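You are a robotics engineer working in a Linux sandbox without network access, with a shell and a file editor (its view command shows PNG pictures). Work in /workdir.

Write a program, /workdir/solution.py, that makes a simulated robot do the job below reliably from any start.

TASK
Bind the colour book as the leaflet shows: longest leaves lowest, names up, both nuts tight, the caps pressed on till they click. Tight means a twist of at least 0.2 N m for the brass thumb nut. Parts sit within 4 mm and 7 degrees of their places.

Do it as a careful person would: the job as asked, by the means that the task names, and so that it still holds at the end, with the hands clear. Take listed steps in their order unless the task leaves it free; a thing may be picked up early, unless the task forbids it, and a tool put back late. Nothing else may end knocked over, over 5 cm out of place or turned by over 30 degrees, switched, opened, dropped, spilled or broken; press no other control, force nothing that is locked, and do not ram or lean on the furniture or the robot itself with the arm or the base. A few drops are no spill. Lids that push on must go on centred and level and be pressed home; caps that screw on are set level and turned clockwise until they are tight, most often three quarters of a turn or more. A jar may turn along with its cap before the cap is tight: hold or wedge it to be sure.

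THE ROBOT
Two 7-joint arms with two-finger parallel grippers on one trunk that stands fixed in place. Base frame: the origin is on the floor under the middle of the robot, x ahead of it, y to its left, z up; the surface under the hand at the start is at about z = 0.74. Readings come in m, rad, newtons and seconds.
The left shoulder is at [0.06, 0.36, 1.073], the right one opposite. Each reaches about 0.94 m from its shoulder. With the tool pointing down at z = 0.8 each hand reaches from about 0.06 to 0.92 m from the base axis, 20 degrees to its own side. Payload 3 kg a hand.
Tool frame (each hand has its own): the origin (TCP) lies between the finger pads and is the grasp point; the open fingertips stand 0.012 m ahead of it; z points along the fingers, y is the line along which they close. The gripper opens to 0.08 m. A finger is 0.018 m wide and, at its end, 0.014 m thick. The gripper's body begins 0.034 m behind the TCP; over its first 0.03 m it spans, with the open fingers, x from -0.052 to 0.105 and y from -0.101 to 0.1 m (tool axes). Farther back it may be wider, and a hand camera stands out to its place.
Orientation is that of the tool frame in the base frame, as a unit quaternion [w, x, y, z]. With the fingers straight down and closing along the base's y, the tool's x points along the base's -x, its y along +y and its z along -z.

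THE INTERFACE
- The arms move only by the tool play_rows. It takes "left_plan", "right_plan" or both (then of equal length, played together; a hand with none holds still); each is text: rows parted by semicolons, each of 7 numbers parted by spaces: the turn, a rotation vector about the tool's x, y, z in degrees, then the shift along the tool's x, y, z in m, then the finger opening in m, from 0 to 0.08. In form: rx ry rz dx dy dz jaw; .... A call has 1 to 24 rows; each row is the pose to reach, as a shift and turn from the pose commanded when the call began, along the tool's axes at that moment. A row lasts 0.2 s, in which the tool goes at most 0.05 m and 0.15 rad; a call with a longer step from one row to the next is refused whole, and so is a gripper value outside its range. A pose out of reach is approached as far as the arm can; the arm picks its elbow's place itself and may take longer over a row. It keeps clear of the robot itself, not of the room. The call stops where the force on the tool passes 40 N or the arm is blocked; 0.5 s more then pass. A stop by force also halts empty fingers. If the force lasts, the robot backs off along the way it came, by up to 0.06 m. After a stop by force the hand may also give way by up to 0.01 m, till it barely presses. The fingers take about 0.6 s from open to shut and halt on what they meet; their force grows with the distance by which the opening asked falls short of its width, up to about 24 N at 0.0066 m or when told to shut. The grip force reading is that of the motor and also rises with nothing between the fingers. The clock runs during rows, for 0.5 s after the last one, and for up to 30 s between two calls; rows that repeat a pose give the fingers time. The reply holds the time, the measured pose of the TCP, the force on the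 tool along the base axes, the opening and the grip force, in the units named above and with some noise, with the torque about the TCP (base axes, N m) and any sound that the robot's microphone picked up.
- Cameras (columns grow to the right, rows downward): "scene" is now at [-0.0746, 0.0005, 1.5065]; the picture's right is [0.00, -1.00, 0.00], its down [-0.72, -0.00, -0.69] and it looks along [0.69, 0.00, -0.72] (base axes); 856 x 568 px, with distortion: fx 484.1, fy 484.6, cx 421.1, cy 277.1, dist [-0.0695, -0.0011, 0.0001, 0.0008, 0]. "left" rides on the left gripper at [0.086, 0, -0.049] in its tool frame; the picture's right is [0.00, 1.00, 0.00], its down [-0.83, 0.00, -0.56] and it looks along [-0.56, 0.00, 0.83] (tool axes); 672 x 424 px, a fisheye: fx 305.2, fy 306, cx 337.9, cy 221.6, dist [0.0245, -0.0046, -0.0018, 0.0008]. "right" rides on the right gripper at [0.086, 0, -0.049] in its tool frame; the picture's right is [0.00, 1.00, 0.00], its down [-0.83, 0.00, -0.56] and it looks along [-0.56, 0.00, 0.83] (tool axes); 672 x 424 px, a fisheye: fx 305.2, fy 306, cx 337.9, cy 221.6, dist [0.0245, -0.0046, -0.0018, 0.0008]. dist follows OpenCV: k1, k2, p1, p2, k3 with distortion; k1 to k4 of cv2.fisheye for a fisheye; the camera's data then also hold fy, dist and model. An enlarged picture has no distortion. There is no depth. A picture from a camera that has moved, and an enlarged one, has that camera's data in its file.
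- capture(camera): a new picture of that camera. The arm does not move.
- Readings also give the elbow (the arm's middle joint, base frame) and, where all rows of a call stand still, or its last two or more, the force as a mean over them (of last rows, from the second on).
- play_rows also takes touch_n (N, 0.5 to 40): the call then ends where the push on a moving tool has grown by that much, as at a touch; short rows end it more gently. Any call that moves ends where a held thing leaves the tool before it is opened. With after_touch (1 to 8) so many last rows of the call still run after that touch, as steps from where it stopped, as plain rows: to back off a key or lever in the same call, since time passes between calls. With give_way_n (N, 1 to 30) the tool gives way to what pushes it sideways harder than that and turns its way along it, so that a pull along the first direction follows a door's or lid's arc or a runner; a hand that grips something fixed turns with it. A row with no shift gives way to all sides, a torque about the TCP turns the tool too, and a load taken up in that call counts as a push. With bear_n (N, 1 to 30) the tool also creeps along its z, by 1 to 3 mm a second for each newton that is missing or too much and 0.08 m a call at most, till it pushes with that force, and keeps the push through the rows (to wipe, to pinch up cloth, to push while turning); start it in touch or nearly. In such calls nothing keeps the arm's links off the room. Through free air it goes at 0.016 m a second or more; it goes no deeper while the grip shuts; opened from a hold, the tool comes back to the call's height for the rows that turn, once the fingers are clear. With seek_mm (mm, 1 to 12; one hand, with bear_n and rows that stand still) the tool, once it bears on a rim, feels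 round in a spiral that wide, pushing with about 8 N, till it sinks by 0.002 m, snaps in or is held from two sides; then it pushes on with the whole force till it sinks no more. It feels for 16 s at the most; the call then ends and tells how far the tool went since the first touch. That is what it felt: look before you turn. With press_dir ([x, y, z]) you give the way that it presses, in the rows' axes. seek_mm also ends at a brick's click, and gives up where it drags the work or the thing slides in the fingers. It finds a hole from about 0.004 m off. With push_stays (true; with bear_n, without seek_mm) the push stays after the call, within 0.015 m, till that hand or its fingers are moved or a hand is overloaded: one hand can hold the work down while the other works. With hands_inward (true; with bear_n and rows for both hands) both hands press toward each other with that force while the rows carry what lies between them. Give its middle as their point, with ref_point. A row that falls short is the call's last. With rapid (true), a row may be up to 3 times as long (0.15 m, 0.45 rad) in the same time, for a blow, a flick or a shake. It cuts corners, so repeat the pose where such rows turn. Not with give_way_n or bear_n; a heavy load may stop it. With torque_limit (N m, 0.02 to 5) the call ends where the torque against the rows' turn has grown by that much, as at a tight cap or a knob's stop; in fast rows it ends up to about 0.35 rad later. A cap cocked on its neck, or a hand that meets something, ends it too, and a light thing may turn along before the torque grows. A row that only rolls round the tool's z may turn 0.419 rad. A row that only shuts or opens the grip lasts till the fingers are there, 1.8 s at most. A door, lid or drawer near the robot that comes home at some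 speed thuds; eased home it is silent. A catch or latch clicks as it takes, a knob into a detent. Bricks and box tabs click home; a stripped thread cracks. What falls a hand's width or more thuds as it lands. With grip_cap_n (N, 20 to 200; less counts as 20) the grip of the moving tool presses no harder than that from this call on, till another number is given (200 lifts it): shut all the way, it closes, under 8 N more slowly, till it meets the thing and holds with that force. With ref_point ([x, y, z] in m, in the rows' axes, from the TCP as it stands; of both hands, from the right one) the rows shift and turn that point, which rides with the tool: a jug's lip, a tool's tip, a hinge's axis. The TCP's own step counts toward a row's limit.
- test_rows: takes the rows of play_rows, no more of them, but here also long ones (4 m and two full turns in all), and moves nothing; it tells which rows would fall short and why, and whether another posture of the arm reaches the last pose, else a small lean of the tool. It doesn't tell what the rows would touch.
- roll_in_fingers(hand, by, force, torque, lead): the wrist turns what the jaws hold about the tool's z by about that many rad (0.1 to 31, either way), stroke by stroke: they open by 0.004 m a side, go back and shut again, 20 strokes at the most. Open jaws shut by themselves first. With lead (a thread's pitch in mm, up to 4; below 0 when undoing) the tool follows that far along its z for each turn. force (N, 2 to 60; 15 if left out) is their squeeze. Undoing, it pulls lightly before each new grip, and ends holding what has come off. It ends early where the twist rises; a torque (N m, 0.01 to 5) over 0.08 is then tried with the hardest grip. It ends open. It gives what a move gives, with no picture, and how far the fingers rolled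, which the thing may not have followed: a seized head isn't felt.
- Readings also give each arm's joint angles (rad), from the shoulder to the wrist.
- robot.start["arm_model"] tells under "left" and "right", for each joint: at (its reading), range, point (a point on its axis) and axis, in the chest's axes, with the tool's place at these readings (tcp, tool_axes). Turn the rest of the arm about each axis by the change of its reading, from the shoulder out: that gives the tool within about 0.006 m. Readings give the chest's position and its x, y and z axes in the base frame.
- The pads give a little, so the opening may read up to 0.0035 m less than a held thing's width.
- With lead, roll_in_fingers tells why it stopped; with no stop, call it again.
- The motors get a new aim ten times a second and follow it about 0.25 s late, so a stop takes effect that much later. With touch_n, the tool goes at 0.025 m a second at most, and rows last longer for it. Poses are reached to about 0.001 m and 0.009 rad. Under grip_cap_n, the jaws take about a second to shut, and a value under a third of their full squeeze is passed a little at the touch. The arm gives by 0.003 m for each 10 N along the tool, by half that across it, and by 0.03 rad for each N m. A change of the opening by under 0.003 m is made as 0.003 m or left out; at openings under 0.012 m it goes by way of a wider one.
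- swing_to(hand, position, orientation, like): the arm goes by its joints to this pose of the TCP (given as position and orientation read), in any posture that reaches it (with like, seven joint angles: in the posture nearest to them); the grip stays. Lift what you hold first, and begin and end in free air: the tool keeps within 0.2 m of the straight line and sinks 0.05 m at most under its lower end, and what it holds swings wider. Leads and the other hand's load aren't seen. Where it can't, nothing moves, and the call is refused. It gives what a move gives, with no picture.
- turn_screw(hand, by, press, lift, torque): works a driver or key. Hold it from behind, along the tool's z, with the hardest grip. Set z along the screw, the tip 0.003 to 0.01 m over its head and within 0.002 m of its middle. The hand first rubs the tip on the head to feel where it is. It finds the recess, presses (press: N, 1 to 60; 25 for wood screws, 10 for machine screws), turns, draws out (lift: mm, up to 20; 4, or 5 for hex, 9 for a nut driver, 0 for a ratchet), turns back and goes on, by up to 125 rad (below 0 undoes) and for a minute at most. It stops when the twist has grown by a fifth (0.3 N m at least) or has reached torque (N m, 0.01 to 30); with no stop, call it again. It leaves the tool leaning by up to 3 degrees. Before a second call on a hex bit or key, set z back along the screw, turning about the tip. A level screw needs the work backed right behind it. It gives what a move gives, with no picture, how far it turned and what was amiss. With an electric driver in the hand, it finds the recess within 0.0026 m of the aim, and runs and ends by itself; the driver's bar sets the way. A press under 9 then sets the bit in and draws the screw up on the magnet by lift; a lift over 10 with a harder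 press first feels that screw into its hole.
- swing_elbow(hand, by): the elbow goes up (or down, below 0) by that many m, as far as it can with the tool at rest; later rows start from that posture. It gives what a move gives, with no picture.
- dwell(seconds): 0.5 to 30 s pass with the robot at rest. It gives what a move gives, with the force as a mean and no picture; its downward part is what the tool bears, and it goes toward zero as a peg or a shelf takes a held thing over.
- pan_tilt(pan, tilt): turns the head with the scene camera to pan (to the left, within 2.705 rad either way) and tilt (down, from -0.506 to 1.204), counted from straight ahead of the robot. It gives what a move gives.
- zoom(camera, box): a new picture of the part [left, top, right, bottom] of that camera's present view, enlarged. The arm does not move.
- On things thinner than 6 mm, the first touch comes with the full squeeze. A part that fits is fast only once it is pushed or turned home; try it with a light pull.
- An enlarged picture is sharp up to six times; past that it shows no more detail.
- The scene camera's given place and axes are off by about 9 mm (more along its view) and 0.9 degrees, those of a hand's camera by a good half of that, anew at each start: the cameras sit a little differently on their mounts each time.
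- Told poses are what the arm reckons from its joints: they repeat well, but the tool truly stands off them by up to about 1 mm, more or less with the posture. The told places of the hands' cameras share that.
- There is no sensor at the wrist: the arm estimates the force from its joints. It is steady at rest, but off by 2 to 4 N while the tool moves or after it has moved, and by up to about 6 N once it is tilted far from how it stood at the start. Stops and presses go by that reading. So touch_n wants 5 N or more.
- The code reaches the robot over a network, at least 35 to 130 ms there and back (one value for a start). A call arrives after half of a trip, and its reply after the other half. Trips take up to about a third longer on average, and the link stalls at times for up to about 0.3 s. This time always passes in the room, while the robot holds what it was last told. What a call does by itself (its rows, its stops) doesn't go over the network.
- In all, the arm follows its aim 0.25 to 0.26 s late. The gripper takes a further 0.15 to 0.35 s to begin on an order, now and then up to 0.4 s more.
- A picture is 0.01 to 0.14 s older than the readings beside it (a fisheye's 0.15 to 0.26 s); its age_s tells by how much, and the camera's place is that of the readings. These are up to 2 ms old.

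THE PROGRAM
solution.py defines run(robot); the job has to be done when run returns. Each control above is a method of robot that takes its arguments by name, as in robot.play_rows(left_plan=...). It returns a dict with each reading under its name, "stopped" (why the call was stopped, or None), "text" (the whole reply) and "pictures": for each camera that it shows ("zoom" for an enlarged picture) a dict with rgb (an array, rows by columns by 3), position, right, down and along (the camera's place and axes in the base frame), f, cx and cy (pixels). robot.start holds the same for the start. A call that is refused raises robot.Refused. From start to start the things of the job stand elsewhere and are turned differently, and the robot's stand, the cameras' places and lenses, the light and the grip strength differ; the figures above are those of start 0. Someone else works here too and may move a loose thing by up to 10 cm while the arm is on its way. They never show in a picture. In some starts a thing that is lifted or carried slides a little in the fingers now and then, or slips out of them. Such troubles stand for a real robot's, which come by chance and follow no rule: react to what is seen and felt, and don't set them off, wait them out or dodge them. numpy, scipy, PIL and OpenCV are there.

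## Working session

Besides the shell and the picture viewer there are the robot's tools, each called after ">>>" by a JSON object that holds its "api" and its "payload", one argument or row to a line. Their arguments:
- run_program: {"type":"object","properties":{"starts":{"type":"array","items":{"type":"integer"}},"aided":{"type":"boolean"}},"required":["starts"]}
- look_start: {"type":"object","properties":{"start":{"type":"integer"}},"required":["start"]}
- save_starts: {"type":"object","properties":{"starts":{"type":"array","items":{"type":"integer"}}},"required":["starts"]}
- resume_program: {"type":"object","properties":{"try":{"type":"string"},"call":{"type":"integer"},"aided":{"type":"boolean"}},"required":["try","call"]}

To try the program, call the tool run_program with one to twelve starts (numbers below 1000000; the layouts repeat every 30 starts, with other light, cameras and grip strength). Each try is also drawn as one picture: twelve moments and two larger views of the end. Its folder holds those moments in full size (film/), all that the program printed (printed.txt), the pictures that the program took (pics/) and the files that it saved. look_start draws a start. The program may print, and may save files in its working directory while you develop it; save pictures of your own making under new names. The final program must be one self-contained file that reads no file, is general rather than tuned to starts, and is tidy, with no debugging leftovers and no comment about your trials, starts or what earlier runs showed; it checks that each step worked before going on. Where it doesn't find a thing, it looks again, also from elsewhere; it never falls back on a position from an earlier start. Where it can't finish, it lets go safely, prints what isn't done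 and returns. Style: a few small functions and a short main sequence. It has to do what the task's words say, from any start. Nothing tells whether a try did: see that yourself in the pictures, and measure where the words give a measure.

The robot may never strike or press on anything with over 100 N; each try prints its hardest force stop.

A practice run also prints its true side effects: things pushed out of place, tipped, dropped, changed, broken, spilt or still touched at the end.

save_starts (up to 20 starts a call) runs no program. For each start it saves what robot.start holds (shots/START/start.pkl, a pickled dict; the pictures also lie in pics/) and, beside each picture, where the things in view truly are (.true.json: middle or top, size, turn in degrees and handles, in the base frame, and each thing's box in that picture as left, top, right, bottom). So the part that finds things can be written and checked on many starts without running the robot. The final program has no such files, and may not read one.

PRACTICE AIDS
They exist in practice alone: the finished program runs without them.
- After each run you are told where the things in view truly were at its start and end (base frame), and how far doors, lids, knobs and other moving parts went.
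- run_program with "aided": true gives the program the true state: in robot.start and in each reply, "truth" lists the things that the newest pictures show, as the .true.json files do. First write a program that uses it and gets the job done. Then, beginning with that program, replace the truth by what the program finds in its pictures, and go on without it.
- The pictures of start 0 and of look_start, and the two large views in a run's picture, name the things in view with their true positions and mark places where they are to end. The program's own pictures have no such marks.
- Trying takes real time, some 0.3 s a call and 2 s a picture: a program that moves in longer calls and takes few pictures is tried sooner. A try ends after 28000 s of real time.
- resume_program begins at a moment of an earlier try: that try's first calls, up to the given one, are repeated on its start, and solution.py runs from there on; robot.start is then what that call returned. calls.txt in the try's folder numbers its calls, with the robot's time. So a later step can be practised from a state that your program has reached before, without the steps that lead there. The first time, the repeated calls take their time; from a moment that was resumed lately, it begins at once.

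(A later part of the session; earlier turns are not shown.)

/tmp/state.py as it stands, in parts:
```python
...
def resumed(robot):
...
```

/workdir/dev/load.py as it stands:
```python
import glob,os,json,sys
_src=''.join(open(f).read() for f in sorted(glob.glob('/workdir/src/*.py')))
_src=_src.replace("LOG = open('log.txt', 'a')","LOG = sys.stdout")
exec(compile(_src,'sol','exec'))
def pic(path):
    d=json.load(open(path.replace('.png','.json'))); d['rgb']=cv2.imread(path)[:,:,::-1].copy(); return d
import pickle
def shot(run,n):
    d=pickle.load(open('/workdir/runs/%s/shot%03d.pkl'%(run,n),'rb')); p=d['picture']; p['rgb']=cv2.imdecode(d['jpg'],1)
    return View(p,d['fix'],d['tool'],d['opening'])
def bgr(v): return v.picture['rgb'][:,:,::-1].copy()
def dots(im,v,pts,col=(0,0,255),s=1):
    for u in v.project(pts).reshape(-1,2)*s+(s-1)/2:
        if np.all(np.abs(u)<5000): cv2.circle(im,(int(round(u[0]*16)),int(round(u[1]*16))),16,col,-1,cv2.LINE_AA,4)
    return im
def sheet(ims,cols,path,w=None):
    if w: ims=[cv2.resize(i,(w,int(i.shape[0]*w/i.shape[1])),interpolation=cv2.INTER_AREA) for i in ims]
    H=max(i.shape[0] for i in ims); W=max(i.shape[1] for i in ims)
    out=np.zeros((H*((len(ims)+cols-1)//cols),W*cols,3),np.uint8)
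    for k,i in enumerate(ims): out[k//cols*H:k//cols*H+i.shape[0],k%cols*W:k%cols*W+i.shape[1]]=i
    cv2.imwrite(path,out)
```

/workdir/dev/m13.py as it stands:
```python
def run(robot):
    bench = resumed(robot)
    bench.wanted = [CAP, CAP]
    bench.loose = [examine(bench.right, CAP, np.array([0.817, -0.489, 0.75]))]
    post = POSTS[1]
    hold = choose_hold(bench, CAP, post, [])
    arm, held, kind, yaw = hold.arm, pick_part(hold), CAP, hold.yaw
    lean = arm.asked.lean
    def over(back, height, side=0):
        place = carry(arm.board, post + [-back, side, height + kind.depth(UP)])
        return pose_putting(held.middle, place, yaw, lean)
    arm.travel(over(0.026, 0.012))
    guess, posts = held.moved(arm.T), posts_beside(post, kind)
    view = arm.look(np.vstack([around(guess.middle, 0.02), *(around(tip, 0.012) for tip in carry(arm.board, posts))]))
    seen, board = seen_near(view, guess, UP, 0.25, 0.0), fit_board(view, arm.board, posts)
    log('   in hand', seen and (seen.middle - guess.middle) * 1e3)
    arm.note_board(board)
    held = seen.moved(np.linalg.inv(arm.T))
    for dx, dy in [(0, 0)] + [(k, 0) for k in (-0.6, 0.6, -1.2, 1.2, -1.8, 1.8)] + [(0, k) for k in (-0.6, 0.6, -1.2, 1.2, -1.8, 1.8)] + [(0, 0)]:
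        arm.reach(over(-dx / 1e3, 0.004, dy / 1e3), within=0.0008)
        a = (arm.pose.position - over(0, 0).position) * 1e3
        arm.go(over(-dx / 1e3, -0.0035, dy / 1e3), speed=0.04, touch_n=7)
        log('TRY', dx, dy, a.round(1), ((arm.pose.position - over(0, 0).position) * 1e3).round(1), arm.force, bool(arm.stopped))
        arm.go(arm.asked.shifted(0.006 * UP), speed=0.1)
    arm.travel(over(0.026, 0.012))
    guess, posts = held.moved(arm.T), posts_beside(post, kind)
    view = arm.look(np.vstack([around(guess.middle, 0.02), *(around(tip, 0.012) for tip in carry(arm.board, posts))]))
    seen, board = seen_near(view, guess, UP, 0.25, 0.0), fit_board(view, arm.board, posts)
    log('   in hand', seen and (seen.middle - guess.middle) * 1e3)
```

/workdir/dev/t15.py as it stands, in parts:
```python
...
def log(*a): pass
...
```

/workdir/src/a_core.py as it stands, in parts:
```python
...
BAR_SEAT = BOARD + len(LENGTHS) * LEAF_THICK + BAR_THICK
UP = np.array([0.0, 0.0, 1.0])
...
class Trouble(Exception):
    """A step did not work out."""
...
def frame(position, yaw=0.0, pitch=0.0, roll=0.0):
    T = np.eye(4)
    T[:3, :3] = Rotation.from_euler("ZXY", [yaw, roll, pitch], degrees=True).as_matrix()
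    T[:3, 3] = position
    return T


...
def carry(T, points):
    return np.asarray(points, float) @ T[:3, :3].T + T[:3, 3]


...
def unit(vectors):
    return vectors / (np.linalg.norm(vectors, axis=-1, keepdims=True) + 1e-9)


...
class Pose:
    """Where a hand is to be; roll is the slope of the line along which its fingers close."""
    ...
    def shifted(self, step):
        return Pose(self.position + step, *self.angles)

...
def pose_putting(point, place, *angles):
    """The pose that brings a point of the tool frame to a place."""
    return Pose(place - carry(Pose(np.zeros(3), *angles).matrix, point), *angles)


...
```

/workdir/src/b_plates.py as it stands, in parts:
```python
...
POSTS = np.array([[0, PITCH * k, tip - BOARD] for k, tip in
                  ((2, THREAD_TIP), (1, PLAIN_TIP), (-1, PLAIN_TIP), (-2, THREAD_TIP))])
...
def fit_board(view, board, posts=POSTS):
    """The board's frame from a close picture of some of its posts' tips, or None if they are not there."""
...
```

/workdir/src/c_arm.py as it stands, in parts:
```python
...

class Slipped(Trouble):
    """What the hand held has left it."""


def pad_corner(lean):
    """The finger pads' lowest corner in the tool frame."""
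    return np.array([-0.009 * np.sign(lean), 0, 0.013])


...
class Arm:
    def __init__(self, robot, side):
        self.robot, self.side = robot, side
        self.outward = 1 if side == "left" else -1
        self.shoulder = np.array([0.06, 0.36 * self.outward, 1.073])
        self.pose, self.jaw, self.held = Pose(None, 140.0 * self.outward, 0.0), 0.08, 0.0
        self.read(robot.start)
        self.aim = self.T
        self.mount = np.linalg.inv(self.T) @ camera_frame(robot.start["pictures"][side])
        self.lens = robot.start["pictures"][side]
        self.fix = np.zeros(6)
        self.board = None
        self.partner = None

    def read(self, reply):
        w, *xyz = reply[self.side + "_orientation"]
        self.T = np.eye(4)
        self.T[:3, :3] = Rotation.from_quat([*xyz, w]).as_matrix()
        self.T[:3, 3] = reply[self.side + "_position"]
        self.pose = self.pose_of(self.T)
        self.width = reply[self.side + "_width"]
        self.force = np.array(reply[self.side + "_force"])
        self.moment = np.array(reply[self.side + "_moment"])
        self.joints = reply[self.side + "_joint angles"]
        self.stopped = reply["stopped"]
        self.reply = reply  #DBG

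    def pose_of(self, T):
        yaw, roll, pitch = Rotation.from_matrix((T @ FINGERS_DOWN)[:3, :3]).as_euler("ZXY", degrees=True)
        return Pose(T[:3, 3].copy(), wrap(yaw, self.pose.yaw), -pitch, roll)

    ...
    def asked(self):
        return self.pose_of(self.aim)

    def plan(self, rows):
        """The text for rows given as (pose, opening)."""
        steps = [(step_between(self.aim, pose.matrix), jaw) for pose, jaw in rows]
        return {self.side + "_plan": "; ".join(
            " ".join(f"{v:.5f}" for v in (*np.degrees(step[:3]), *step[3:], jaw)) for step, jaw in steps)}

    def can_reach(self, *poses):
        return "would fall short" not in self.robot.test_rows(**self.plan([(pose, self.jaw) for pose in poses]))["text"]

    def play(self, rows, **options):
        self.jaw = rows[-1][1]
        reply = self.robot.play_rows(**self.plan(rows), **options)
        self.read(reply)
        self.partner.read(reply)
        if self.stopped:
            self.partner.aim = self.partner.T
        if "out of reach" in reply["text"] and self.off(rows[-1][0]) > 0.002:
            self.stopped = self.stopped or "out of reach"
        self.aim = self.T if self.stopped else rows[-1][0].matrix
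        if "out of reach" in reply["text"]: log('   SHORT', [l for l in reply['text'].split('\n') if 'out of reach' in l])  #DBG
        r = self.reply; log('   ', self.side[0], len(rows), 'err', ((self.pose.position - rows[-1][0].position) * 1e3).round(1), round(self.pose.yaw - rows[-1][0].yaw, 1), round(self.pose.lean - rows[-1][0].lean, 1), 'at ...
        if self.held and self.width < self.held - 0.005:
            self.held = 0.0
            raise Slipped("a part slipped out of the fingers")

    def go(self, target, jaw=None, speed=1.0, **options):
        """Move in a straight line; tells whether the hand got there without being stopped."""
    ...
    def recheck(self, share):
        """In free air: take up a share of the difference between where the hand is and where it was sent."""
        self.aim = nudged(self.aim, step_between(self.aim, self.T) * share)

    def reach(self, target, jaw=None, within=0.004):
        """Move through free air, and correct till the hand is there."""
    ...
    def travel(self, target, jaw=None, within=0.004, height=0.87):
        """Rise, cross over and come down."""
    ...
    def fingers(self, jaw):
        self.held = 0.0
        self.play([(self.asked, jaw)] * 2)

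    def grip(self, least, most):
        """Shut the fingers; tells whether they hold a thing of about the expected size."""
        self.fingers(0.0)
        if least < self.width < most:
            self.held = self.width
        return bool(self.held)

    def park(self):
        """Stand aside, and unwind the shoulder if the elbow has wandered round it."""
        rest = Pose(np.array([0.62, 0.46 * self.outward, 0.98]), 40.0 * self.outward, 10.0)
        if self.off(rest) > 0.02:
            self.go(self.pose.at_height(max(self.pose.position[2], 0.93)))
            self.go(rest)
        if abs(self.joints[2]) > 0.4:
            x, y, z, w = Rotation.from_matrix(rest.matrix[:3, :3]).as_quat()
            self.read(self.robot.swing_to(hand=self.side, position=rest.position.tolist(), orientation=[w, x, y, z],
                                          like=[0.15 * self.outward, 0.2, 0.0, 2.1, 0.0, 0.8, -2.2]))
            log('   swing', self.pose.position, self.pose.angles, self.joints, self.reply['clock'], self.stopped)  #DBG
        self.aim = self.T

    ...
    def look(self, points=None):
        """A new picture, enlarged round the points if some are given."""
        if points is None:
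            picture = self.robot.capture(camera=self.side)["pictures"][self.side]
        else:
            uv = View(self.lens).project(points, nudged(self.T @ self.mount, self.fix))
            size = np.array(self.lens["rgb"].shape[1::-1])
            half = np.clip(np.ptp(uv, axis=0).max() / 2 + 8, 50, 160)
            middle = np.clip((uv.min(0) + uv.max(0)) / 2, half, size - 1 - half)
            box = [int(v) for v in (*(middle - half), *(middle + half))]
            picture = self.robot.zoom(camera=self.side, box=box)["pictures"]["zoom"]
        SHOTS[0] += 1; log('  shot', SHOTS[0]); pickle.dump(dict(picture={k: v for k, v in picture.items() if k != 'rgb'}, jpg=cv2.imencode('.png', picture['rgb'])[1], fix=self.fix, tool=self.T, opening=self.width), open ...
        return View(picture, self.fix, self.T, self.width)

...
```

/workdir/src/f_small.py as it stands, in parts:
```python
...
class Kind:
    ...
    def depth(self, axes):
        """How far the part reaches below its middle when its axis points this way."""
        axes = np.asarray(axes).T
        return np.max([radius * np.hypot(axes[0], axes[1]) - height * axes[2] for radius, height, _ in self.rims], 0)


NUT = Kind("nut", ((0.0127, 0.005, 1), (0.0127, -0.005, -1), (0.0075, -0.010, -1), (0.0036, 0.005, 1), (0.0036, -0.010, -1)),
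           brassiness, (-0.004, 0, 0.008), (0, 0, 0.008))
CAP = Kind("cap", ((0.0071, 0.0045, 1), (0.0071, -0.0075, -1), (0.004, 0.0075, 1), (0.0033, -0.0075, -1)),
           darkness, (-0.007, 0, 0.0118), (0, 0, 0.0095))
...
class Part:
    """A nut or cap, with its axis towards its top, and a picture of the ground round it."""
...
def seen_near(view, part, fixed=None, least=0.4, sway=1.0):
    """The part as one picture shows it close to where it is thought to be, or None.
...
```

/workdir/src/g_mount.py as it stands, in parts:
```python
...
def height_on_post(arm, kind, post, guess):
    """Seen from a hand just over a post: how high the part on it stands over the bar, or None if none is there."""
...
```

>>> {"api": "resume_program", "payload": {
  "try": "042_start4",
  "call": 1116
}}

```text
start 4: the program ran to its end; ended at 1768 s after 44 calls; force stops 0; side effects: none; picture: runs/044_start4/film.png
truly, at the start (base frame, m): clay shade leaf middle [0.796, 0.272, 0.759], turned -90.0 degrees; sage shade leaf middle [0.653, 0.272, 0.759], turned -90.0 degrees; pine shade leaf middle [0.781, 0.198, 0.759], turned -90.0 degrees; mist shade leaf middle [0.638, 0.198, 0.759], turned -90.0 degrees; peach shade leaf middle [0.819, 0.124, 0.759], turned -90.0 degrees; brick shade leaf middle [0.675, 0.124, 0.759], turned -90.0 degrees; moss shade leaf middle [0.804, 0.05, 0.759], turned -90.0 degrees; amber shade leaf middle [0.661, 0.05, 0.759], turned -90.0 degrees; willow shade leaf middle [0.819, -0.21, 0.759], turned -90.0 degrees; ivy shade leaf middle [0.675, -0.21, 0.759], turned -90.0 degrees; rust shade leaf middle [0.781, -0.284, 0.759], turned -90.0 degrees; shell shade leaf middle [0.638, -0.284, 0.759], turned -90.0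 degrees; fern shade leaf middle [0.796, -0.358, 0.759], turned -90.0 degrees; apricot shade leaf middle [0.653, -0.358, 0.759], turned -90.0 degrees; clamp bar middle [0.588, -0.08, 0.76], turned -90.0 degrees; brass thumb nut middle [0.78, -0.435, 0.756], turned 30.0 degrees
truly, at the end (base frame, m): clay shade leaf middle [0.731, -0.117, 0.773], turned -91.0 degrees; sage shade leaf middle [0.747, -0.046, 0.783], turned -90.0 degrees; pine shade leaf middle [0.717, -0.045, 0.763], turned -90.0 degrees; mist shade leaf middle [0.762, -0.046, 0.793], turned -89.0 degrees; peach shade leaf middle [0.754, -0.117, 0.788], turned -90.0 degrees; brick shade leaf middle [0.724, -0.117, 0.768], turned -91.0 degrees; moss shade leaf middle [0.74, -0.046, 0.778], turned -89.0 degrees; amber shade leaf middle [0.739, -0.117, 0.778], turned -91.0 degrees; willow shade leaf middle [0.755, -0.046, 0.788], turned -89.0 degrees; ivy shade leaf middle [0.725, -0.046, 0.768], turned -90.0 degrees; rust shade leaf middle [0.717, -0.117, 0.763], turned -90.0 degrees; shell shade leaf middle [0.761, -0.117, 0.793], turned -90.0 degrees; fern shade leaf middle [0.732, -0.046, 0.773], turned -90.0 degrees; apricot shade leaf middle [0.747, -0.117, 0.783], turned -90.0 degrees; clamp bar middle [0.781, -0.081, 0.799], turned -90.0 degrees; brass thumb nut middle [0.781, -0.129, 0.81], turned 104.0 degrees
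```

```bash
cd /workdir; grep -a -E 'PULL|TRY|on post' runs/044_start4/log.txt | tr -s ' ' | cut -c1-160
```

```text
 on post [-0.8023 -0.016 6.1407]
PULL 0 1.5 [0.3 0.2 2.8] None
PULL 1 2.6 [ 0.4 -0.3 1. ] None
 on post [-0.8474 -0.0159 5.6053]
PULL 0 0.6 [-0.5 0. -2.3] None
PULL 1 2.2 [-0.5 0.8 -4.3] None
TRY 0 [ 0.2 0.2 -1.1] [-1.6 0.5 5.6] None None
TRY 1 [-0.3 0.1 -1.2] [0.9 1.8 8.4] None None
TRY 2 [-0.4 0.2 -1.3] [ 0.4 1.4 11.4] None None
TRY 3 [-1.5 -0.2 -2. ] [ 1.1 2.1 14.1] None None
TRY 4 [-1.7 -0.1 -2.2] [ 2.6 2.3 15.8] None None
TRY 5 [-1.4 0.2 -2.6] [ 2.8 1.8 18.4] None None
TRY 6 [-1.5 0. -2.6] [ 5.5 3.6 19.6] None None
TRY 7 [-1.5 0. -2.7] [ 4.7 3.3 22.4] None None
TRY 0 [-0.1 0.1 -2.2] [3.2 1.9 7.2] None None
TRY 1 [-0.3 -0. -2.3] [ 4.7 1.8 12.8] None None
TRY 2 [-0.5 0.2 -2.4] [ 7.6 1.7 17.5] None None
TRY 3 [-0.7 0.1 -2.5] [ 9.3 3. 23. ] None None
```

```bash
cd /workdir
cat > dev/m16.py <<'E'


def run(robot):
    bench = resumed(robot)
    arm = bench.right
    arm.board = frame([0.7810, -0.0800, 0.7617], 0.32)
    post, lean = POSTS[2], 25
    top = carry(arm.board, post) * [1, 1, 0] + (BAR_SEAT + 0.021) * UP
    pose = pose_putting(pad_corner(lean), top, 0, lean)
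    arm.travel(pose.shifted(0.02 * UP), jaw=0.022, height=0.85)
    height_on_post(arm, CAP, post, 0.005)
    arm.fingers(0)
    for dx in range(-10, 11, 2):
        p = pose.shifted([dx / 1e3, 0.002, 0])
        arm.reach(p.shifted(0.002 * UP), within=0.001)
        arm.go(p.shifted(-0.008 * UP), speed=0.03, touch_n=5)
        log('TRY', dx, ((arm.pose.position - pose.position) * 1e3).round(1), arm.force, bool(arm.stopped))
        arm.go(p.shifted(0.002 * UP), speed=0.2)
    arm.park()
E
tools/res.sh 018_start4 dev/m16.py
```

```text
(no output)
```

>>> {"api": "resume_program", "payload": {
  "try": "042_start4",
  "call": 1116
}}

```text
start 4: the program ran to its end; ended at 1775 s after 44 calls; force stops 0; side effects: none; picture: runs/045_start4/film.png
truly, at the start (base frame, m): clay shade leaf middle [0.796, 0.272, 0.759], turned -90.0 degrees; sage shade leaf middle [0.653, 0.272, 0.759], turned -90.0 degrees; pine shade leaf middle [0.781, 0.198, 0.759], turned -90.0 degrees; mist shade leaf middle [0.638, 0.198, 0.759], turned -90.0 degrees; peach shade leaf middle [0.819, 0.124, 0.759], turned -90.0 degrees; brick shade leaf middle [0.675, 0.124, 0.759], turned -90.0 degrees; moss shade leaf middle [0.804, 0.05, 0.759], turned -90.0 degrees; amber shade leaf middle [0.661, 0.05, 0.759], turned -90.0 degrees; willow shade leaf middle [0.819, -0.21, 0.759], turned -90.0 degrees; ivy shade leaf middle [0.675, -0.21, 0.759], turned -90.0 degrees; rust shade leaf middle [0.781, -0.284, 0.759], turned -90.0 degrees; shell shade leaf middle [0.638, -0.284, 0.759], turned -90.0 degrees; fern shade leaf middle [0.796, -0.358, 0.759], turned -90.0 degrees; apricot shade leaf middle [0.653, -0.358, 0.759], turned -90.0 degrees; clamp bar middle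 [0.588, -0.08, 0.76], turned -90.0 degrees; brass thumb nut middle [0.78, -0.435, 0.756], turned 30.0 degrees
truly, at the end (base frame, m): clay shade leaf middle [0.732, -0.116, 0.773], turned -90.0 degrees; sage shade leaf middle [0.748, -0.045, 0.783], turned -90.0 degrees; pine shade leaf middle [0.718, -0.045, 0.763], turned -90.0 degrees; mist shade leaf middle [0.763, -0.045, 0.793], turned -89.0 degrees; peach shade leaf middle [0.754, -0.116, 0.788], turned -90.0 degrees; brick shade leaf middle [0.724, -0.116, 0.768], turned -91.0 degrees; moss shade leaf middle [0.74, -0.046, 0.778], turned -89.0 degrees; amber shade leaf middle [0.739, -0.116, 0.778], turned -90.0 degrees; willow shade leaf middle [0.755, -0.046, 0.788], turned -89.0 degrees; ivy shade leaf middle [0.726, -0.045, 0.768], turned -90.0 degrees; rust shade leaf middle [0.717, -0.116, 0.763], turned -90.0 degrees; shell shade leaf middle [0.762, -0.117, 0.793], turned -90.0 degrees; fern shade leaf middle [0.732, -0.045, 0.773], turned -90.0 degrees; apricot shade leaf middle [0.747, -0.117, 0.783], turned -90.0 degrees; clamp bar middle [0.782, -0.081, 0.799], turned -90.0 degrees; brass thumb nut middle [0.781, -0.128, 0.81], turned 104.0 degrees
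```

```bash
cd /workdir; grep -a -E 'PULL|TRY|on post|fit_part' runs/045_start4/log.txt | tr -s ' ' | cut -c1-160
```

```text
fit_part cap [ 0.7811 -0.104 0.8161] tilt 1 to -135 score 0.68
 on post [ 0.002 -0.0383 6.0761]
TRY -10 [-10.6 1.9 -5.5] [-0.6 0. 4.7] False
TRY -8 [-9.1 1.5 -4.7] [-1.2 0.9 1. ] True
TRY -6 [-5.5 2.2 -3. ] [-1.3 0.3 1.2] True
TRY -4 [-3.9 2. -2.3] [-1. -0.4 1.4] True
TRY -2 [-2.1 2.2 -2. ] [-0.7 1.6 2.2] True
TRY 0 [-0.7 1.9 -2.2] [-1.2 0.5 1.9] True
TRY 2 [ 2.5 2.4 -2. ] [-0.7 0.5 2.4] True
TRY 4 [ 4.1 1.5 -2. ] [-0.8 -0.1 1.6] True
TRY 6 [ 7.7 2.1 -6.1] [3.4 0.3 3.3] False
TRY 8 [ 8.2 2.1 -7.6] [1.1 0.5 3. ] False
TRY 10 [ 9.6 2. -7.4] [-0.4 0. 2.8] False
```

```bash
cd /workdir; cat > dev/m17.py <<'E'


def run(robot):
    bench = resumed(robot)
    arm = bench.right
    arm.pose.yaw = 0; arm.pose = arm.pose_of(arm.T)
    arm.board = frame([0.7816, -0.0798, 0.7617], 0.32)
    for post, lean, comp in ((POSTS[1], 25, 0.4), (POSTS[2], 25, 0.0)):
        top = carry(arm.board, post) * [1, 1, 0] + (BAR_SEAT + 0.020) * UP
        pose = pose_putting(pad_corner(lean), top, 0, lean).shifted([0.0005, 0, 0])
        arm.travel(pose.shifted(0.02 * UP), jaw=0.0, height=0.85)
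        arm.reach(pose.shifted(0.004 * UP), within=0.0012)
        inward = unit((arm.shoulder - arm.pose.position) * [1, 1, 0])
        arm.go(pose.shifted(-0.001 * UP), speed=0.1)
        start = arm.pose.position
        def say(tag): log('TRY', tag, ((arm.pose.position - start) * 1e3).round(1), arm.force, arm.stopped, arm.reply.get('heard')); return arm.reply.get('heard')
        for k in range(14):
            arm.go(arm.asked.shifted(0.002 * (comp * inward - UP)), speed=0.1)
            if say(k) or arm.stopped or arm.force[2] > 20: break
        for k in range(8):
            if arm.reply.get('heard'): break
            arm.go(arm.asked.shifted(0.6 * (start - arm.pose.position) * [1, 1, 0]), speed=0.1)
            say('back')
        arm.go(pose.shifted(0.02 * UP), speed=0.3)
    arm.park()
E
tools/res.sh 018_start4 dev/m17.py
```

```text
(no output)
```

>>> {"api": "resume_program", "payload": {
  "try": "040_start4",
  "call": 1065
}}

```text
start 4: the program ran to its end; ended at 1684 s after 32 calls; force stops 0; side effects: none; picture: runs/046_start4/film.png
truly, at the start (base frame, m): clay shade leaf middle [0.796, 0.272, 0.759], turned -90.0 degrees; sage shade leaf middle [0.653, 0.272, 0.759], turned -90.0 degrees; pine shade leaf middle [0.781, 0.198, 0.759], turned -90.0 degrees; mist shade leaf middle [0.638, 0.198, 0.759], turned -90.0 degrees; peach shade leaf middle [0.819, 0.124, 0.759], turned -90.0 degrees; brick shade leaf middle [0.675, 0.124, 0.759], turned -90.0 degrees; moss shade leaf middle [0.804, 0.05, 0.759], turned -90.0 degrees; amber shade leaf middle [0.661, 0.05, 0.759], turned -90.0 degrees; willow shade leaf middle [0.819, -0.21, 0.759], turned -90.0 degrees; ivy shade leaf middle [0.675, -0.21, 0.759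], turned -90.0 degrees; rust shade leaf middle [0.781, -0.284, 0.759], turned -90.0 degrees; shell shade leaf middle [0.638, -0.284, 0.759], turned -90.0 degrees; fern shade leaf middle [0.796, -0.358, 0.759], turned -90.0 degrees; apricot shade leaf middle [0.653, -0.358, 0.759], turned -90.0 degrees; clamp bar middle [0.588, -0.08, 0.76], turned -90.0 degrees; brass thumb nut middle [0.78, -0.435, 0.756], turned 30.0 degrees
truly, at the end (base frame, m): clay shade leaf middle [0.733, -0.116, 0.773], turned -90.0 degrees; sage shade leaf middle [0.748, -0.045, 0.783], turned -90.0 degrees; pine shade leaf middle [0.718, -0.045, 0.763], turned -90.0 degrees; mist shade leaf middle [0.763, -0.045, 0.793], turned -89.0 degrees; peach shade leaf middle [0.755, -0.116, 0.788], turned -90.0 degrees; brick shade leaf middle [0.725, -0.116, 0.768], turned -91.0 degrees; moss shade leaf middle [0.741, -0.046, 0.778], turned -89.0 degrees; amber shade leaf middle [0.74, -0.116, 0.778], turned -90.0 degrees; willow shade leaf middle [0.756, -0.045, 0.788], turned -89.0 degrees; ivy shade leaf middle [0.726, -0.045, 0.768], turned -90.0 degrees; rust shade leaf middle [0.718, -0.116, 0.763], turned -90.0 degrees; shell shade leaf middle [0.762, -0.117, 0.793], turned -89.0 degrees; fern shade leaf middle [0.733, -0.045, 0.773], turned -90.0 degrees; apricot shade leaf middle [0.748, -0.117, 0.783], turned -90.0 degrees; clamp bar middle [0.782, -0.08, 0.799], turned -90.0 degrees; brass thumb nut middle [0.782, -0.128, 0.81], turned 104.0 degrees
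```

```bash
cd /workdir; grep -a -E 'PULL|TRY|on post|fit_part' runs/046_start4/log.txt | tr -s ' ' | cut -c1-160
```

```text
TRY 0 [-0.4 -0.4 -0.1] [0.4 0.5 6.1] None None
TRY 1 [-0.8 -0.3 -0.2] [2.3 0.6 8.5] None None
TRY 2 [-0.8 -0.1 -0.3] [ 1.5 -0.1 11.4] None None
TRY 3 [-1.8 0. -1.1] [ 2.3 0.9 14. ] None None
TRY 4 [-2. 0. -1.2] [ 3.5 1.3 15.8] None None
TRY 5 [-2. 0.2 -1.6] [ 3. 1.3 17.4] None None
TRY 6 [-2.1 0. -1.6] [ 5.6 2.6 19. ] None None
TRY 7 [-2.2 0. -1.7] [ 5.3 2.3 21.9] None None
TRY back [-2.1 0. -1.7] [ 2.3 1.7 22.3] None None
TRY back [-1.2 -0.2 -1.6] [ 0.8 1.4 24.1] None snap
TRY 0 [ 0.1 0.1 -0.1] [-1.2 -0.6 7.1] None None
TRY 1 [ 0.2 0.3 -0.2] [-2.4 -1.3 10.1] None None
TRY 2 [ 1. 0.2 -0.5] [-1.8 -1.6 11.9] None None
TRY 3 [ 1.5 -0.1 -0.9] [-1.9 -0.8 13.4] None None
TRY 4 [ 1.1 0. -1.6] [-2.2 -1.1 15.5] None None
TRY 5 [ 1.1 0.1 -1.6] [-2.4 -1.1 17.6] None None
TRY 6 [ 1.2 0.1 -1.7] [-4. -2.3 20.1] None None
TRY back [ 1.2 0.1 -1.7] [-3.6 -2.4 20.2] None None
TRY back [ 0.7 0.1 -1.6] [-2.1 -2.1 20.5] None snap
```

```bash
cd /workdir; for r in 015_start2 018_start4 017_start2; do echo $r; grep -a seated runs/$r/log.txt | sed -E 's/([0-9]\.[0-9])[0-9]{2,3}([] ])/\1\2/g' | tr -s ' '; done; ls runs
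```

```text
015_start2
 seated [ 0.0 0.1 -0.2 0.4 0.0 -1.2] [1. 1. 0.92 0.88 0.84]
 seated [-0.0 0.0 0.3 0.1 0.4 -1.3] [1. 1. 0.96 0.78 0.88]
 seated [-0.0 -1.0 0.1 -0.5 -0.4 -0.4] [1. 1. 1. 0.88 0.75]
 seated [-0.0 -0.1 0.1 -0.0 -0.3 -0.6] [1. 1. 1. 0.78 0.78]
 seated [0.0 0.1 0.0 0.3 0.2 0.6] [1. 1. 1. 0.84 0.78]
 seated [-0.0 0.1 -0.3 0.2 -0.1 -0.2 ] [1. 1. 1. 0.91 0.78]
 seated [ 0.0 0.4 -0.1 0.0 0.2 0.7] [1. 1. 1. 0.84 0.88]
 seated [ 0.0 -0.4 -0.0 0.4 0.51 0.5] [1. 1. 1. 0.91 0.84]
 seated [ 0.0 -0.6 -0.1 -0.1 0.6 0.7] [1. 1. 1. 0.84 0.75]
 seated [-0.0 -0.4 -0.2 0.1 -0.0 1.0] [1. 1. 1. 0.78 0.84]
 seated [ 0.0 0.55 -0.2 -0.1 0.3 1.0] [1. 1. 1. 0.88 0.88]
 seated [ 0.0 -0.4 -0.2 0.3 0.4 0.6] [1. 1. 1. 0.88 0.88]
 seated [ 0.1 -0.04 -0.0 0.4 0.6 0.9] [1. 1. 1. 0.91 0.88]
 seated [ 0.0 0.9 -0.0 0.2 -0.0 0.8] [1. 0.97 0.97 0.84 0.75]
018_start4
 seated [ 0.0 0.1 0.0 0.1 0.5 -0.6] [1. 1. 0.96 0.94 0.84]
 seated [-0.0 0.1 -0.1 -0.4 -0.0 -1.6] [1. 0.92 1. 0.81 0.84]
 seated [-0.0 0.3 -0.2 -0.1 -0.5 -1.4] [1. 1. 1. 0.91 0.88]
 seated [-0.0 0.5 0.1 0.1 -0.2 -1.1] [1. 1. 1. 0.84 0.88]
 seated [-0.0 1.0 -0.0 -0.5 -0.2 0.0] [1. 1. 1. 0.72 0.72]
 seated [ 0.0 0.3 -0.2 -0.1 -0.3 0.0] [1. 1. 1. 0.75 0.75]
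 seated [-0.0 0.8 0.0 -0.2 -0.0 0.6] [1. 0.96 1. 0.81 0.84]
 seated [ 0.0 0.4 -0.1 -0.5 -0.1 0.2] [1. 1. 1. 0.72 0.84]
 seated [-0.0 -0.1 -0.4 0.5 -0.0 0.4] [1. 1. 1. 0.84 0.88]
 seated [-0.0 0.4 -0.0 0.3 0.1 1.2] [1. 1. 1. 0.84 0.81]
 seated [ 0.0 1.0 -0.0 -0.3 0.6 1.0] [1. 1. 1. 0.88 0.94]
 seated [-0.0 0.0 0.0 -0.6 0.0 1.1] [1. 0.96 0.96 0.91 0.88]
 seated [0.0 0.1 0.2 0.4 0.0 0.5] [1. 1. 1. 0.91 0.81]
 seated [-0.0 0.5 0.2 -0.2 -0.16 1.2] [1. 0.97 1. 0.88 0.75]
 seated None [0.98 1. 0.85 1. 0.72 0.75 0.59 0.47]
017_start2
 seated [ 0.1 -0.0 0.1 0.5 -0.4 -2.1] [0.97 1. 1. 1. 0.72 0.75 0.81 0.88]
001_start0
003_start1
003_start10
003_start11
003_start2
003_start4
003_start5
004_start0
005_start0
005_start2
006_start0
007_start0
009_start18
009_start2
009_start3
010_start2
011_start0
011_start2
012_start0
012_start2
013_start2
014_start0
014_start2
015_start0
015_start2
016_start2
017_start2
018_start0
018_start4
019_start1
019_start10
019_start12
019_start13
019_start4
019_start5
020_start1
020_start10
020_start11
020_start12
020_start13
020_start2
020_start4
020_start5
021_start4
022_start4
023_start4
024_start4
025_start4
026_start4
027_start4
028_start4
029_start4
030_start4
031_start4
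032_start4
033_start4
034_start4
035_start4
036_start4
037_start4
038_start4
039_start4
040_start4
041_start4
042_start4
043_start4
044_start4
045_start4
046_start4
```

```bash
cd /workdir; cp -r src /tmp/src_bak_046; python3 - <<'E'
def sub(p, a, b):
    s=open(p).read(); assert s.count(a)==1,(p,a,s.count(a)); open(p,'w').write(s.replace(a,b))

# ---- arm
p='src/c_arm.py'
sub(p,'''class Slipped(Trouble):
    """What the hand held has left it."""


''','')
sub(p,'''        self.pose, self.jaw, self.held = Pose(None, 140.0 * self.outward, 0.0), 0.08, 0.0
''','''        self.pose, self.jaw, self.held = Pose(None, 140.0 * self.outward, 0.0), 0.08, 0.0
        self.source, self.sounds = None, ""
''')
sub(p,'''    def read(self, reply):
''','''    def call(self, control, **arguments):
        try:
            reply = getattr(self.robot, control)(**arguments)
        except self.robot.Refused as refusal:
            raise Trouble(f"the robot refuses {control}: {refusal}") from None
        self.sounds += str(reply.get("heard", ""))
        return reply

    def read(self, reply):
''')
sub(p,'''        return "would fall short" not in self.robot.test_rows(**self.plan([(pose, self.jaw) for pose in poses]))["text"]''',
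'''        return "would fall short" not in self.call("test_rows", **self.plan([(pose, self.jaw) for pose in poses]))["text"]''')
sub(p,'reply = self.robot.play_rows(**self.plan(rows), **options)','reply = self.call("play_rows", **self.plan(rows), **options)')
sub(p,'raise Slipped("a part slipped out of the fingers")','raise Trouble("a part slipped out of the fingers")')
sub(p,'''        self.fingers(0.0)
        if least < self.width < most:
            self.held = self.width
        return bool(self.held)
''','''        self.fingers(0.0)
        if least < self.width < most:
            self.held, self.source = self.width, self.pose
        return bool(self.held)

    def let_go(self):
        """Put back what the hand holds where it was taken from, and stand aside."""
        self.recheck(1.0)
        if self.held:
            self.travel(self.source.shifted(0.02 * UP))
            self.go(self.source.shifted(0.0005 * UP), speed=0.1, touch_n=7)
        if self.width > 0.005:
            self.fingers(min(self.width + 0.008, 0.08))
        self.park()
''')
sub(p,'''            self.read(self.robot.swing_to(hand=self.side, position=rest.position.tolist(), orientation=[w, x, y, z],
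                                          like=[0.15 * self.outward, 0.2, 0.0, 2.1, 0.0, 0.8, -2.2]))''',
'''            self.read(self.call("swing_to", hand=self.side, position=rest.position.tolist(), orientation=[w, x, y, z],
                                like=[0.15 * self.outward, 0.2, 0.0, 2.1, 0.0, 0.8, -2.2]))''')
sub(p,'self.robot.capture(camera=self.side)','self.call("capture", camera=self.side)')
sub(p,'self.robot.zoom(camera=self.side, box=box)','self.call("zoom", camera=self.side, box=box)')
E
grep -n "like=" -B8 -A4 src/c_arm.py | head -40; cat runs/039_start4/log.txt | grep -a swing | head
```

```text
190-        """Stand aside, and unwind the shoulder if the elbow has wandered round it."""
191-        rest = Pose(np.array([0.62, 0.46 * self.outward, 0.98]), 40.0 * self.outward, 10.0)
192-        if self.off(rest) > 0.02:
193-            self.go(self.pose.at_height(max(self.pose.position[2], 0.93)))
194-            self.go(rest)
195-        if abs(self.joints[2]) > 0.4:
196-            x, y, z, w = Rotation.from_matrix(rest.matrix[:3, :3]).as_quat()
197-            self.read(self.call("swing_to", hand=self.side, position=rest.position.tolist(), orientation=[w, x, y, z],
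198:                                like=[0.15 * self.outward, 0.2, 0.0, 2.1, 0.0, 0.8, -2.2]))
199-            log('   swing', self.pose.position, self.pose.angles, self.joints, self.reply['clock'], self.stopped)  #DBG
200-        self.aim = self.T
201-
202-    def take_turn(self):
   swing [0.6201 0.4608 0.9798] [39.7801  9.7622  0.0061] [-0.108, 0.113, -0.056, 2.222, -0.131, 0.661, -2.513] 1105.3 None
```

```bash
cd /workdir; grep -a -h -E '^    [lr] .* at \[ ?0.6[12][0-9]* +-?0.4[56]' runs/040_start4/log.txt runs/039_start4/log.txt runs/018_start4/log.txt | grep -a -o -E '^    [lr]|j \[[^]]*\]' | paste - - | sort | uniq -c | sort -k2 | head -20; grep -a -h swing runs/*/log.txt | head
```

```text
      1     l	j [ 0.2  0.1 -0.3  2.2 -0.1  0.7 -2.5]
      1     l	j [-0.2  0.1  0.   2.2 -0.1  0.7 -2.5]
      1     l	j [-1.5  0.5  1.4  2.2 -0.8  0.9 -2. ]
      1     r	j [ 0.2  0.1 -0.4  2.2 -0.1  0.7 -2.5]
      1     r	j [ 0.2  0.1 -0.4  2.2 -0.1  0.7 -2.6]
   swing [ 0.6198 -0.46    0.9804] [-40.3059   9.8458  -0.1772] [-0.337, 0.113, 0.176, 2.22, -0.18, 0.668, -2.47] 528.0 None
   swing [ 0.6201 -0.4602  0.9798] [-40.1954   9.9563  -0.1472] [-0.323, 0.113, 0.161, 2.222, -0.176, 0.665, -2.473] 496.4 None
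   swing [ 0.6195 -0.4603  0.9802] [-40.0396   9.9111  -0.0526] [-0.382, 0.113, 0.22, 2.224, -0.185, 0.667, -2.47] 1091.2 None
   swing [0.6201 0.4601 0.9799] [40.0303  9.872  -0.0547] [-0.11, 0.112, -0.054, 2.224, -0.134, 0.661, -2.506] 1152.6 None
   swing [0.6201 0.4608 0.9798] [39.7801  9.7622  0.0061] [-0.108, 0.113, -0.056, 2.222, -0.131, 0.661, -2.513] 1105.3 None
```

```bash
cd /workdir; grep -a -A9 survey runs/018_start4/log.txt | grep -a -E '^   [0-9]+ \[|survey' | tr -s ' ' | head -30; grep -a -E '^grip|^pick' runs/018_start4/log.txt | tr -s ' ' | head -30
```

```text
survey left 
 111 [0.7017 0.0502 0.7625] -0.3 0.24 
 141 [0.7316 0.1244 0.7612] 0.1 0.40 
 66 [0.6565 0.198 0.7626] 0.1 -0.27 
 156 [0.8445 0.1979 0.7611] -0.0 -0.53 
 96 [0.6866 0.2723 0.7613] 0.2 -0.34 
 111 [0.844 0.0502 0.7621] 0.0 -0.43 
 126 [0.8445 0.272 0.7613] 0.2 0.35 
 81 [0.8443 0.124 0.7616] 0.1 -0.01 
 132 [ 0.5872 -0.0807 0.7629] -0.1 0.00
survey right 
 141 [ 0.7317 -0.2086 0.7622] 0.2 -0.59 
 96 [ 0.6865 -0.357 0.7628] 0.2 0.10 
 66 [ 0.6561 -0.2829 0.7625] -0.2 -0.09 
 126 [ 0.8443 -0.3572 0.7621] -0.2 -0.50 
 156 [ 0.8448 -0.2831 0.7615] -0.3 0.45 
 81 [ 0.8444 -0.2089 0.7625] 0.1 -0.32 
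 132 [ 0.5868 -0.0769 0.763 ] -0.2 0.00
survey right 
 132 [ 0.587 -0.079 0.7636] -0.1 0.00
grip [-0.05 0. -0.008] 25 0.0 0
pick 0.156 [ 0.8439 -0.2835 0.7615] 0.054876500420198315
grip [-0.05 0. -0.008] 25 0.0 0
pick 0.156 [0.8443 0.197 0.7609] 0.03837320992185806
grip [-0.05 0. -0.008] 25 0.0 0
pick 0.141 [0.7315 0.1234 0.7613] 0.09489024574965986
grip [-0.05 0. -0.008] 25 0.0 0
pick 0.141 [ 0.7311 -0.2095 0.7626] -0.055413509335317405
grip [-0.05 0. -0.008] 25 0.0 0
pick 0.126 [ 0.8443 -0.3573 0.7623] -0.15252258121474083
grip [-0.05 0. -0.008] 25 0.0 0
pick 0.126 [0.8444 0.2712 0.7618] 0.002159579405464102
grip [-0.0825 0. -0.008 ] 25 0.0 0
pick 0.111 [0.844 0.0491 0.7623] 0.0025954620618360517
grip [-0.0465 0. -0.008 ] 25 0.0 0
pick 0.111 [0.7014 0.0495 0.7624] -0.050573772560658176
grip [-0.039 0. -0.008] 25 0.0 0
pick 0.096 [0.6864 0.2715 0.7623] 0.020318836804582886
grip [-0.039 0. -0.008] 25 0.0 0
pick 0.096 [ 0.6867 -0.3576 0.7633] -0.034847437897762616
grip [-0.0615 0. -0.008 ] 40 0.0 -0.0055
pick 0.081 [ 0.8442 -0.2093 0.7631] -0.022670776588910507
grip [-0.0315 0. -0.008 ] 25 0.0 0
pick 0.081 [0.8444 0.1229 0.7626] -0.05053481746883902
grip [-0.024 0. -0.008] 25 0.0 0
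pick 0.066 [0.6567 0.1974 0.7628] 0.03514856392823625
grip [-0.024 0. -0.008] 25 0.0 0
pick 0.066 [ 0.6568 -0.2835 0.7633] -0.054521799278173626
grip [ 0. 0. -0.01] 25 0 0
pick 0.132 [ 0.5877 -0.0791 0.7642] -0.1499969159235099
```

```bash
cd /workdir; cat > dev/t18.py <<'E'
exec(open('/workdir/dev/load.py').read())
B=frame([0.7816, -0.0798, 0.7617], 0.32)
for n,ks in ((12,(2,3)),(16,(0,1)),(22,(0,1)),(28,(0,1))):
    v=shot('040_start4',n)
    for sel in ([ks[0]],[ks[1]],list(ks)):
        print(n,sel,end=' '); fit_board(v,B@frame([0.003,-0.002,0],1),POSTS[sel])
# false positives on bare posts
for n,k in ((16,1),(12,2)):
    v=shot('040_start4',n); tip=carry(B,POSTS[k])
    for kind in (CAP,NUT):
        part=Part(kind, tip*[1,1,0]+(BAR_SEAT+0.006+kind.depth(UP))*UP, UP)
        seen_near(v,part,(tip-v.T[:3,3])*[1,1,0])
E
python3 dev/t18.py | tr '\n' ' ' | sed 's/fit_board/\n  fit_board/g; s/fit_part/\n fit_part/g' | tr -s ' '; grep -a -n -B3 fit_board runs/039_start4/log.txt | grep -a -E 'shot|fit_board'
```

```text
12 [2] contrast 0.97 
 fit_board [ 0.7807 -0.0799 0.7617] 1.32 48 1.0 12 [3] contrast 0.96 
 fit_board [ 0.78 -0.0799 0.7617] 1.32 48 1.0 12 [2, 3] contrast 0.93 
 fit_board [ 0.7813 -0.0799 0.7621] -0.3 96 1.0 16 [0] contrast 0.98 
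 fit_board [ 0.7828 -0.0799 0.7617] 1.32 48 1.0 16 [1] contrast 0.96 
 fit_board [ 0.782 -0.0798 0.7617] 1.32 48 1.0 16 [0, 1] contrast 0.97 
 fit_board [ 0.7813 -0.0799 0.7619] -0.54 96 1.0 22 [0] contrast 0.98 
 fit_board [ 0.7826 -0.0798 0.7617] 1.32 48 1.0 22 [1] contrast 0.95 
 fit_board [ 0.7818 -0.0797 0.7617] 1.32 48 1.0 22 [0, 1] contrast 0.94 
 fit_board [ 0.7811 -0.0797 0.762 ] -0.56 96 1.0 28 [0] contrast 0.96 
 fit_board [ 0.7829 -0.0797 0.7617] 1.32 48 1.0 28 [1] contrast 0.96 
 fit_board [ 0.7822 -0.0797 0.7617] 1.32 48 1.0 28 [0, 1] contrast 0.93 
 fit_board [ 0.7814 -0.0797 0.762 ] -0.58 96 1.0 
 fit_part cap [ 0.7811 -0.0527 0.8152] tilt 30 to 67 score 0.50 
 fit_part nut [ 0.7816 -0.0575 0.8103] tilt 21 to 60 score 0.43 
 fit_part cap [ 0.7787 -0.106 0.8123] tilt 28 to 46 score 0.40 
 fit_part nut [ 0.7829 -0.1029 0.8127] tilt 17 to -153 score 0.45 4-  shot 1
6:fit_board [ 0.7815 -0.0808  0.7611] -0.05 96 0.99
425-  shot 4
427:fit_board [ 0.7819 -0.0791  0.7614] -0.13 96 0.98
```

```bash
cd /workdir; grep -a -B2 'on post' runs/031_start4/log.txt runs/039_start4/log.txt | tr -s ' ' | cut -c1-150; cat > dev/t18.py <<'E'
exec(open('/workdir/dev/load.py').read())
B=frame([0.7816, -0.0798, 0.7617], 0.32)
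def t(run,n,k,kind,g=0.006):
    v=shot(run,n); tip=carry(B,POSTS[k])
    part=Part(kind, tip*[1,1,0]+(BAR_SEAT+g+kind.depth(UP))*UP, UP)
    print(run,n,k,end=' '); seen_near(v,part,(tip-v.T[:3,3])*[1,1,0],sway=0)
for n,k in ((16,1),(12,2),(28,1)):
    for kind in (CAP,NUT): t('040_start4',n,k,kind)
t('040_start4',14,2,CAP);t('040_start4',30,1,CAP)
for n,k in ((1,1),(4,1),(5,2),(8,2)): t('042_start4',n,k,CAP)
for n,k in ((2,0),(3,0),(5,3),(6,3)): t('039_start4',n,k,NUT,0.003)
E
python3 dev/t18.py | tr -s ' '
```

```text
runs/031_start4/log.txt- shot 20
runs/031_start4/log.txt-fit_part nut [ 0.7813 -0.1274 0.8226] tilt 1 to 16 score 0.77
runs/031_start4/log.txt: on post [-0.0525 0.174 10.0825]
--
runs/031_start4/log.txt- shot 28
runs/031_start4/log.txt-fit_part nut [ 0.7813 -0.0334 0.8224] tilt 4 to 90 score 0.77
runs/031_start4/log.txt: on post [ 0.0078 -0.4127 9.8706]
--
runs/039_start4/log.txt- shot 2
runs/039_start4/log.txt-fit_part nut [ 0.7815 -0.0328 0.8187] tilt 0 to 11 score 0.75
runs/039_start4/log.txt: on post [0.0083 0.002 6.1895]
--
runs/039_start4/log.txt- shot 3
runs/039_start4/log.txt-fit_part nut [ 0.7817 -0.0327 0.812 ] tilt 0 to 177 score 0.76
runs/039_start4/log.txt: on post [ 0.2085 0.0501 -0.546 ]
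--
runs/039_start4/log.txt- shot 5
runs/039_start4/log.txt-fit_part nut [ 0.781 -0.1271 0.8196] tilt 1 to -7 score 0.82
runs/039_start4/log.txt: on post [-0.8694 -0.0226 7.095 ]
--
runs/039_start4/log.txt- shot 6
runs/039_start4/log.txt-fit_part nut [ 0.781 -0.1274 0.8129] tilt 2 to -40 score 0.81
runs/039_start4/log.txt: on post [-0.8602 -0.2699 0.4291]
040_start4 16 1 fit_part cap [ 0.7808 -0.0498 0.8116] tilt 0 to 0 score 0.34
040_start4 16 1 fit_part nut [ 0.7815 -0.0565 0.8072] tilt 0 to 0 score 0.33
040_start4 12 2 fit_part cap [ 0.7815 -0.104 0.8084] tilt 0 to 0 score 0.33
040_start4 12 2 fit_part nut [ 0.7818 -0.1038 0.808 ] tilt 0 to 0 score 0.41
040_start4 28 1 fit_part cap [ 0.781 -0.0515 0.818 ] tilt 0 to 0 score 0.33
040_start4 28 1 fit_part nut [ 0.7815 -0.0563 0.8082] tilt 0 to 0 score 0.33
040_start4 14 2 fit_part cap [ 0.7817 -0.1034 0.8152] tilt 0 to 0 score 0.65
040_start4 30 1 fit_part cap [ 0.7815 -0.0559 0.8163] tilt 0 to 0 score 0.70
042_start4 1 1 fit_part cap [ 0.7815 -0.056 0.8167] tilt 0 to 0 score 0.68
042_start4 4 1 fit_part cap [ 0.7815 -0.056 0.8179] tilt 0 to 0 score 0.62
042_start4 5 2 fit_part cap [ 0.7817 -0.1035 0.8166] tilt 0 to 0 score 0.66
042_start4 8 2 fit_part cap [ 0.7817 -0.1037 0.818 ] tilt 0 to 0 score 0.68
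039_start4 2 0 fit_part nut [ 0.7817 -0.0317 0.8189] tilt 0 to 0 score 0.74
039_start4 3 0 fit_part nut [ 0.7814 -0.0318 0.8122] tilt 0 to 0 score 0.73
039_start4 5 3 fit_part nut [ 0.7812 -0.1278 0.8202] tilt 0 to 0 score 0.82
039_start4 6 3 fit_part nut [ 0.7811 -0.128 0.8134] tilt 0 to 0 score 0.81
```

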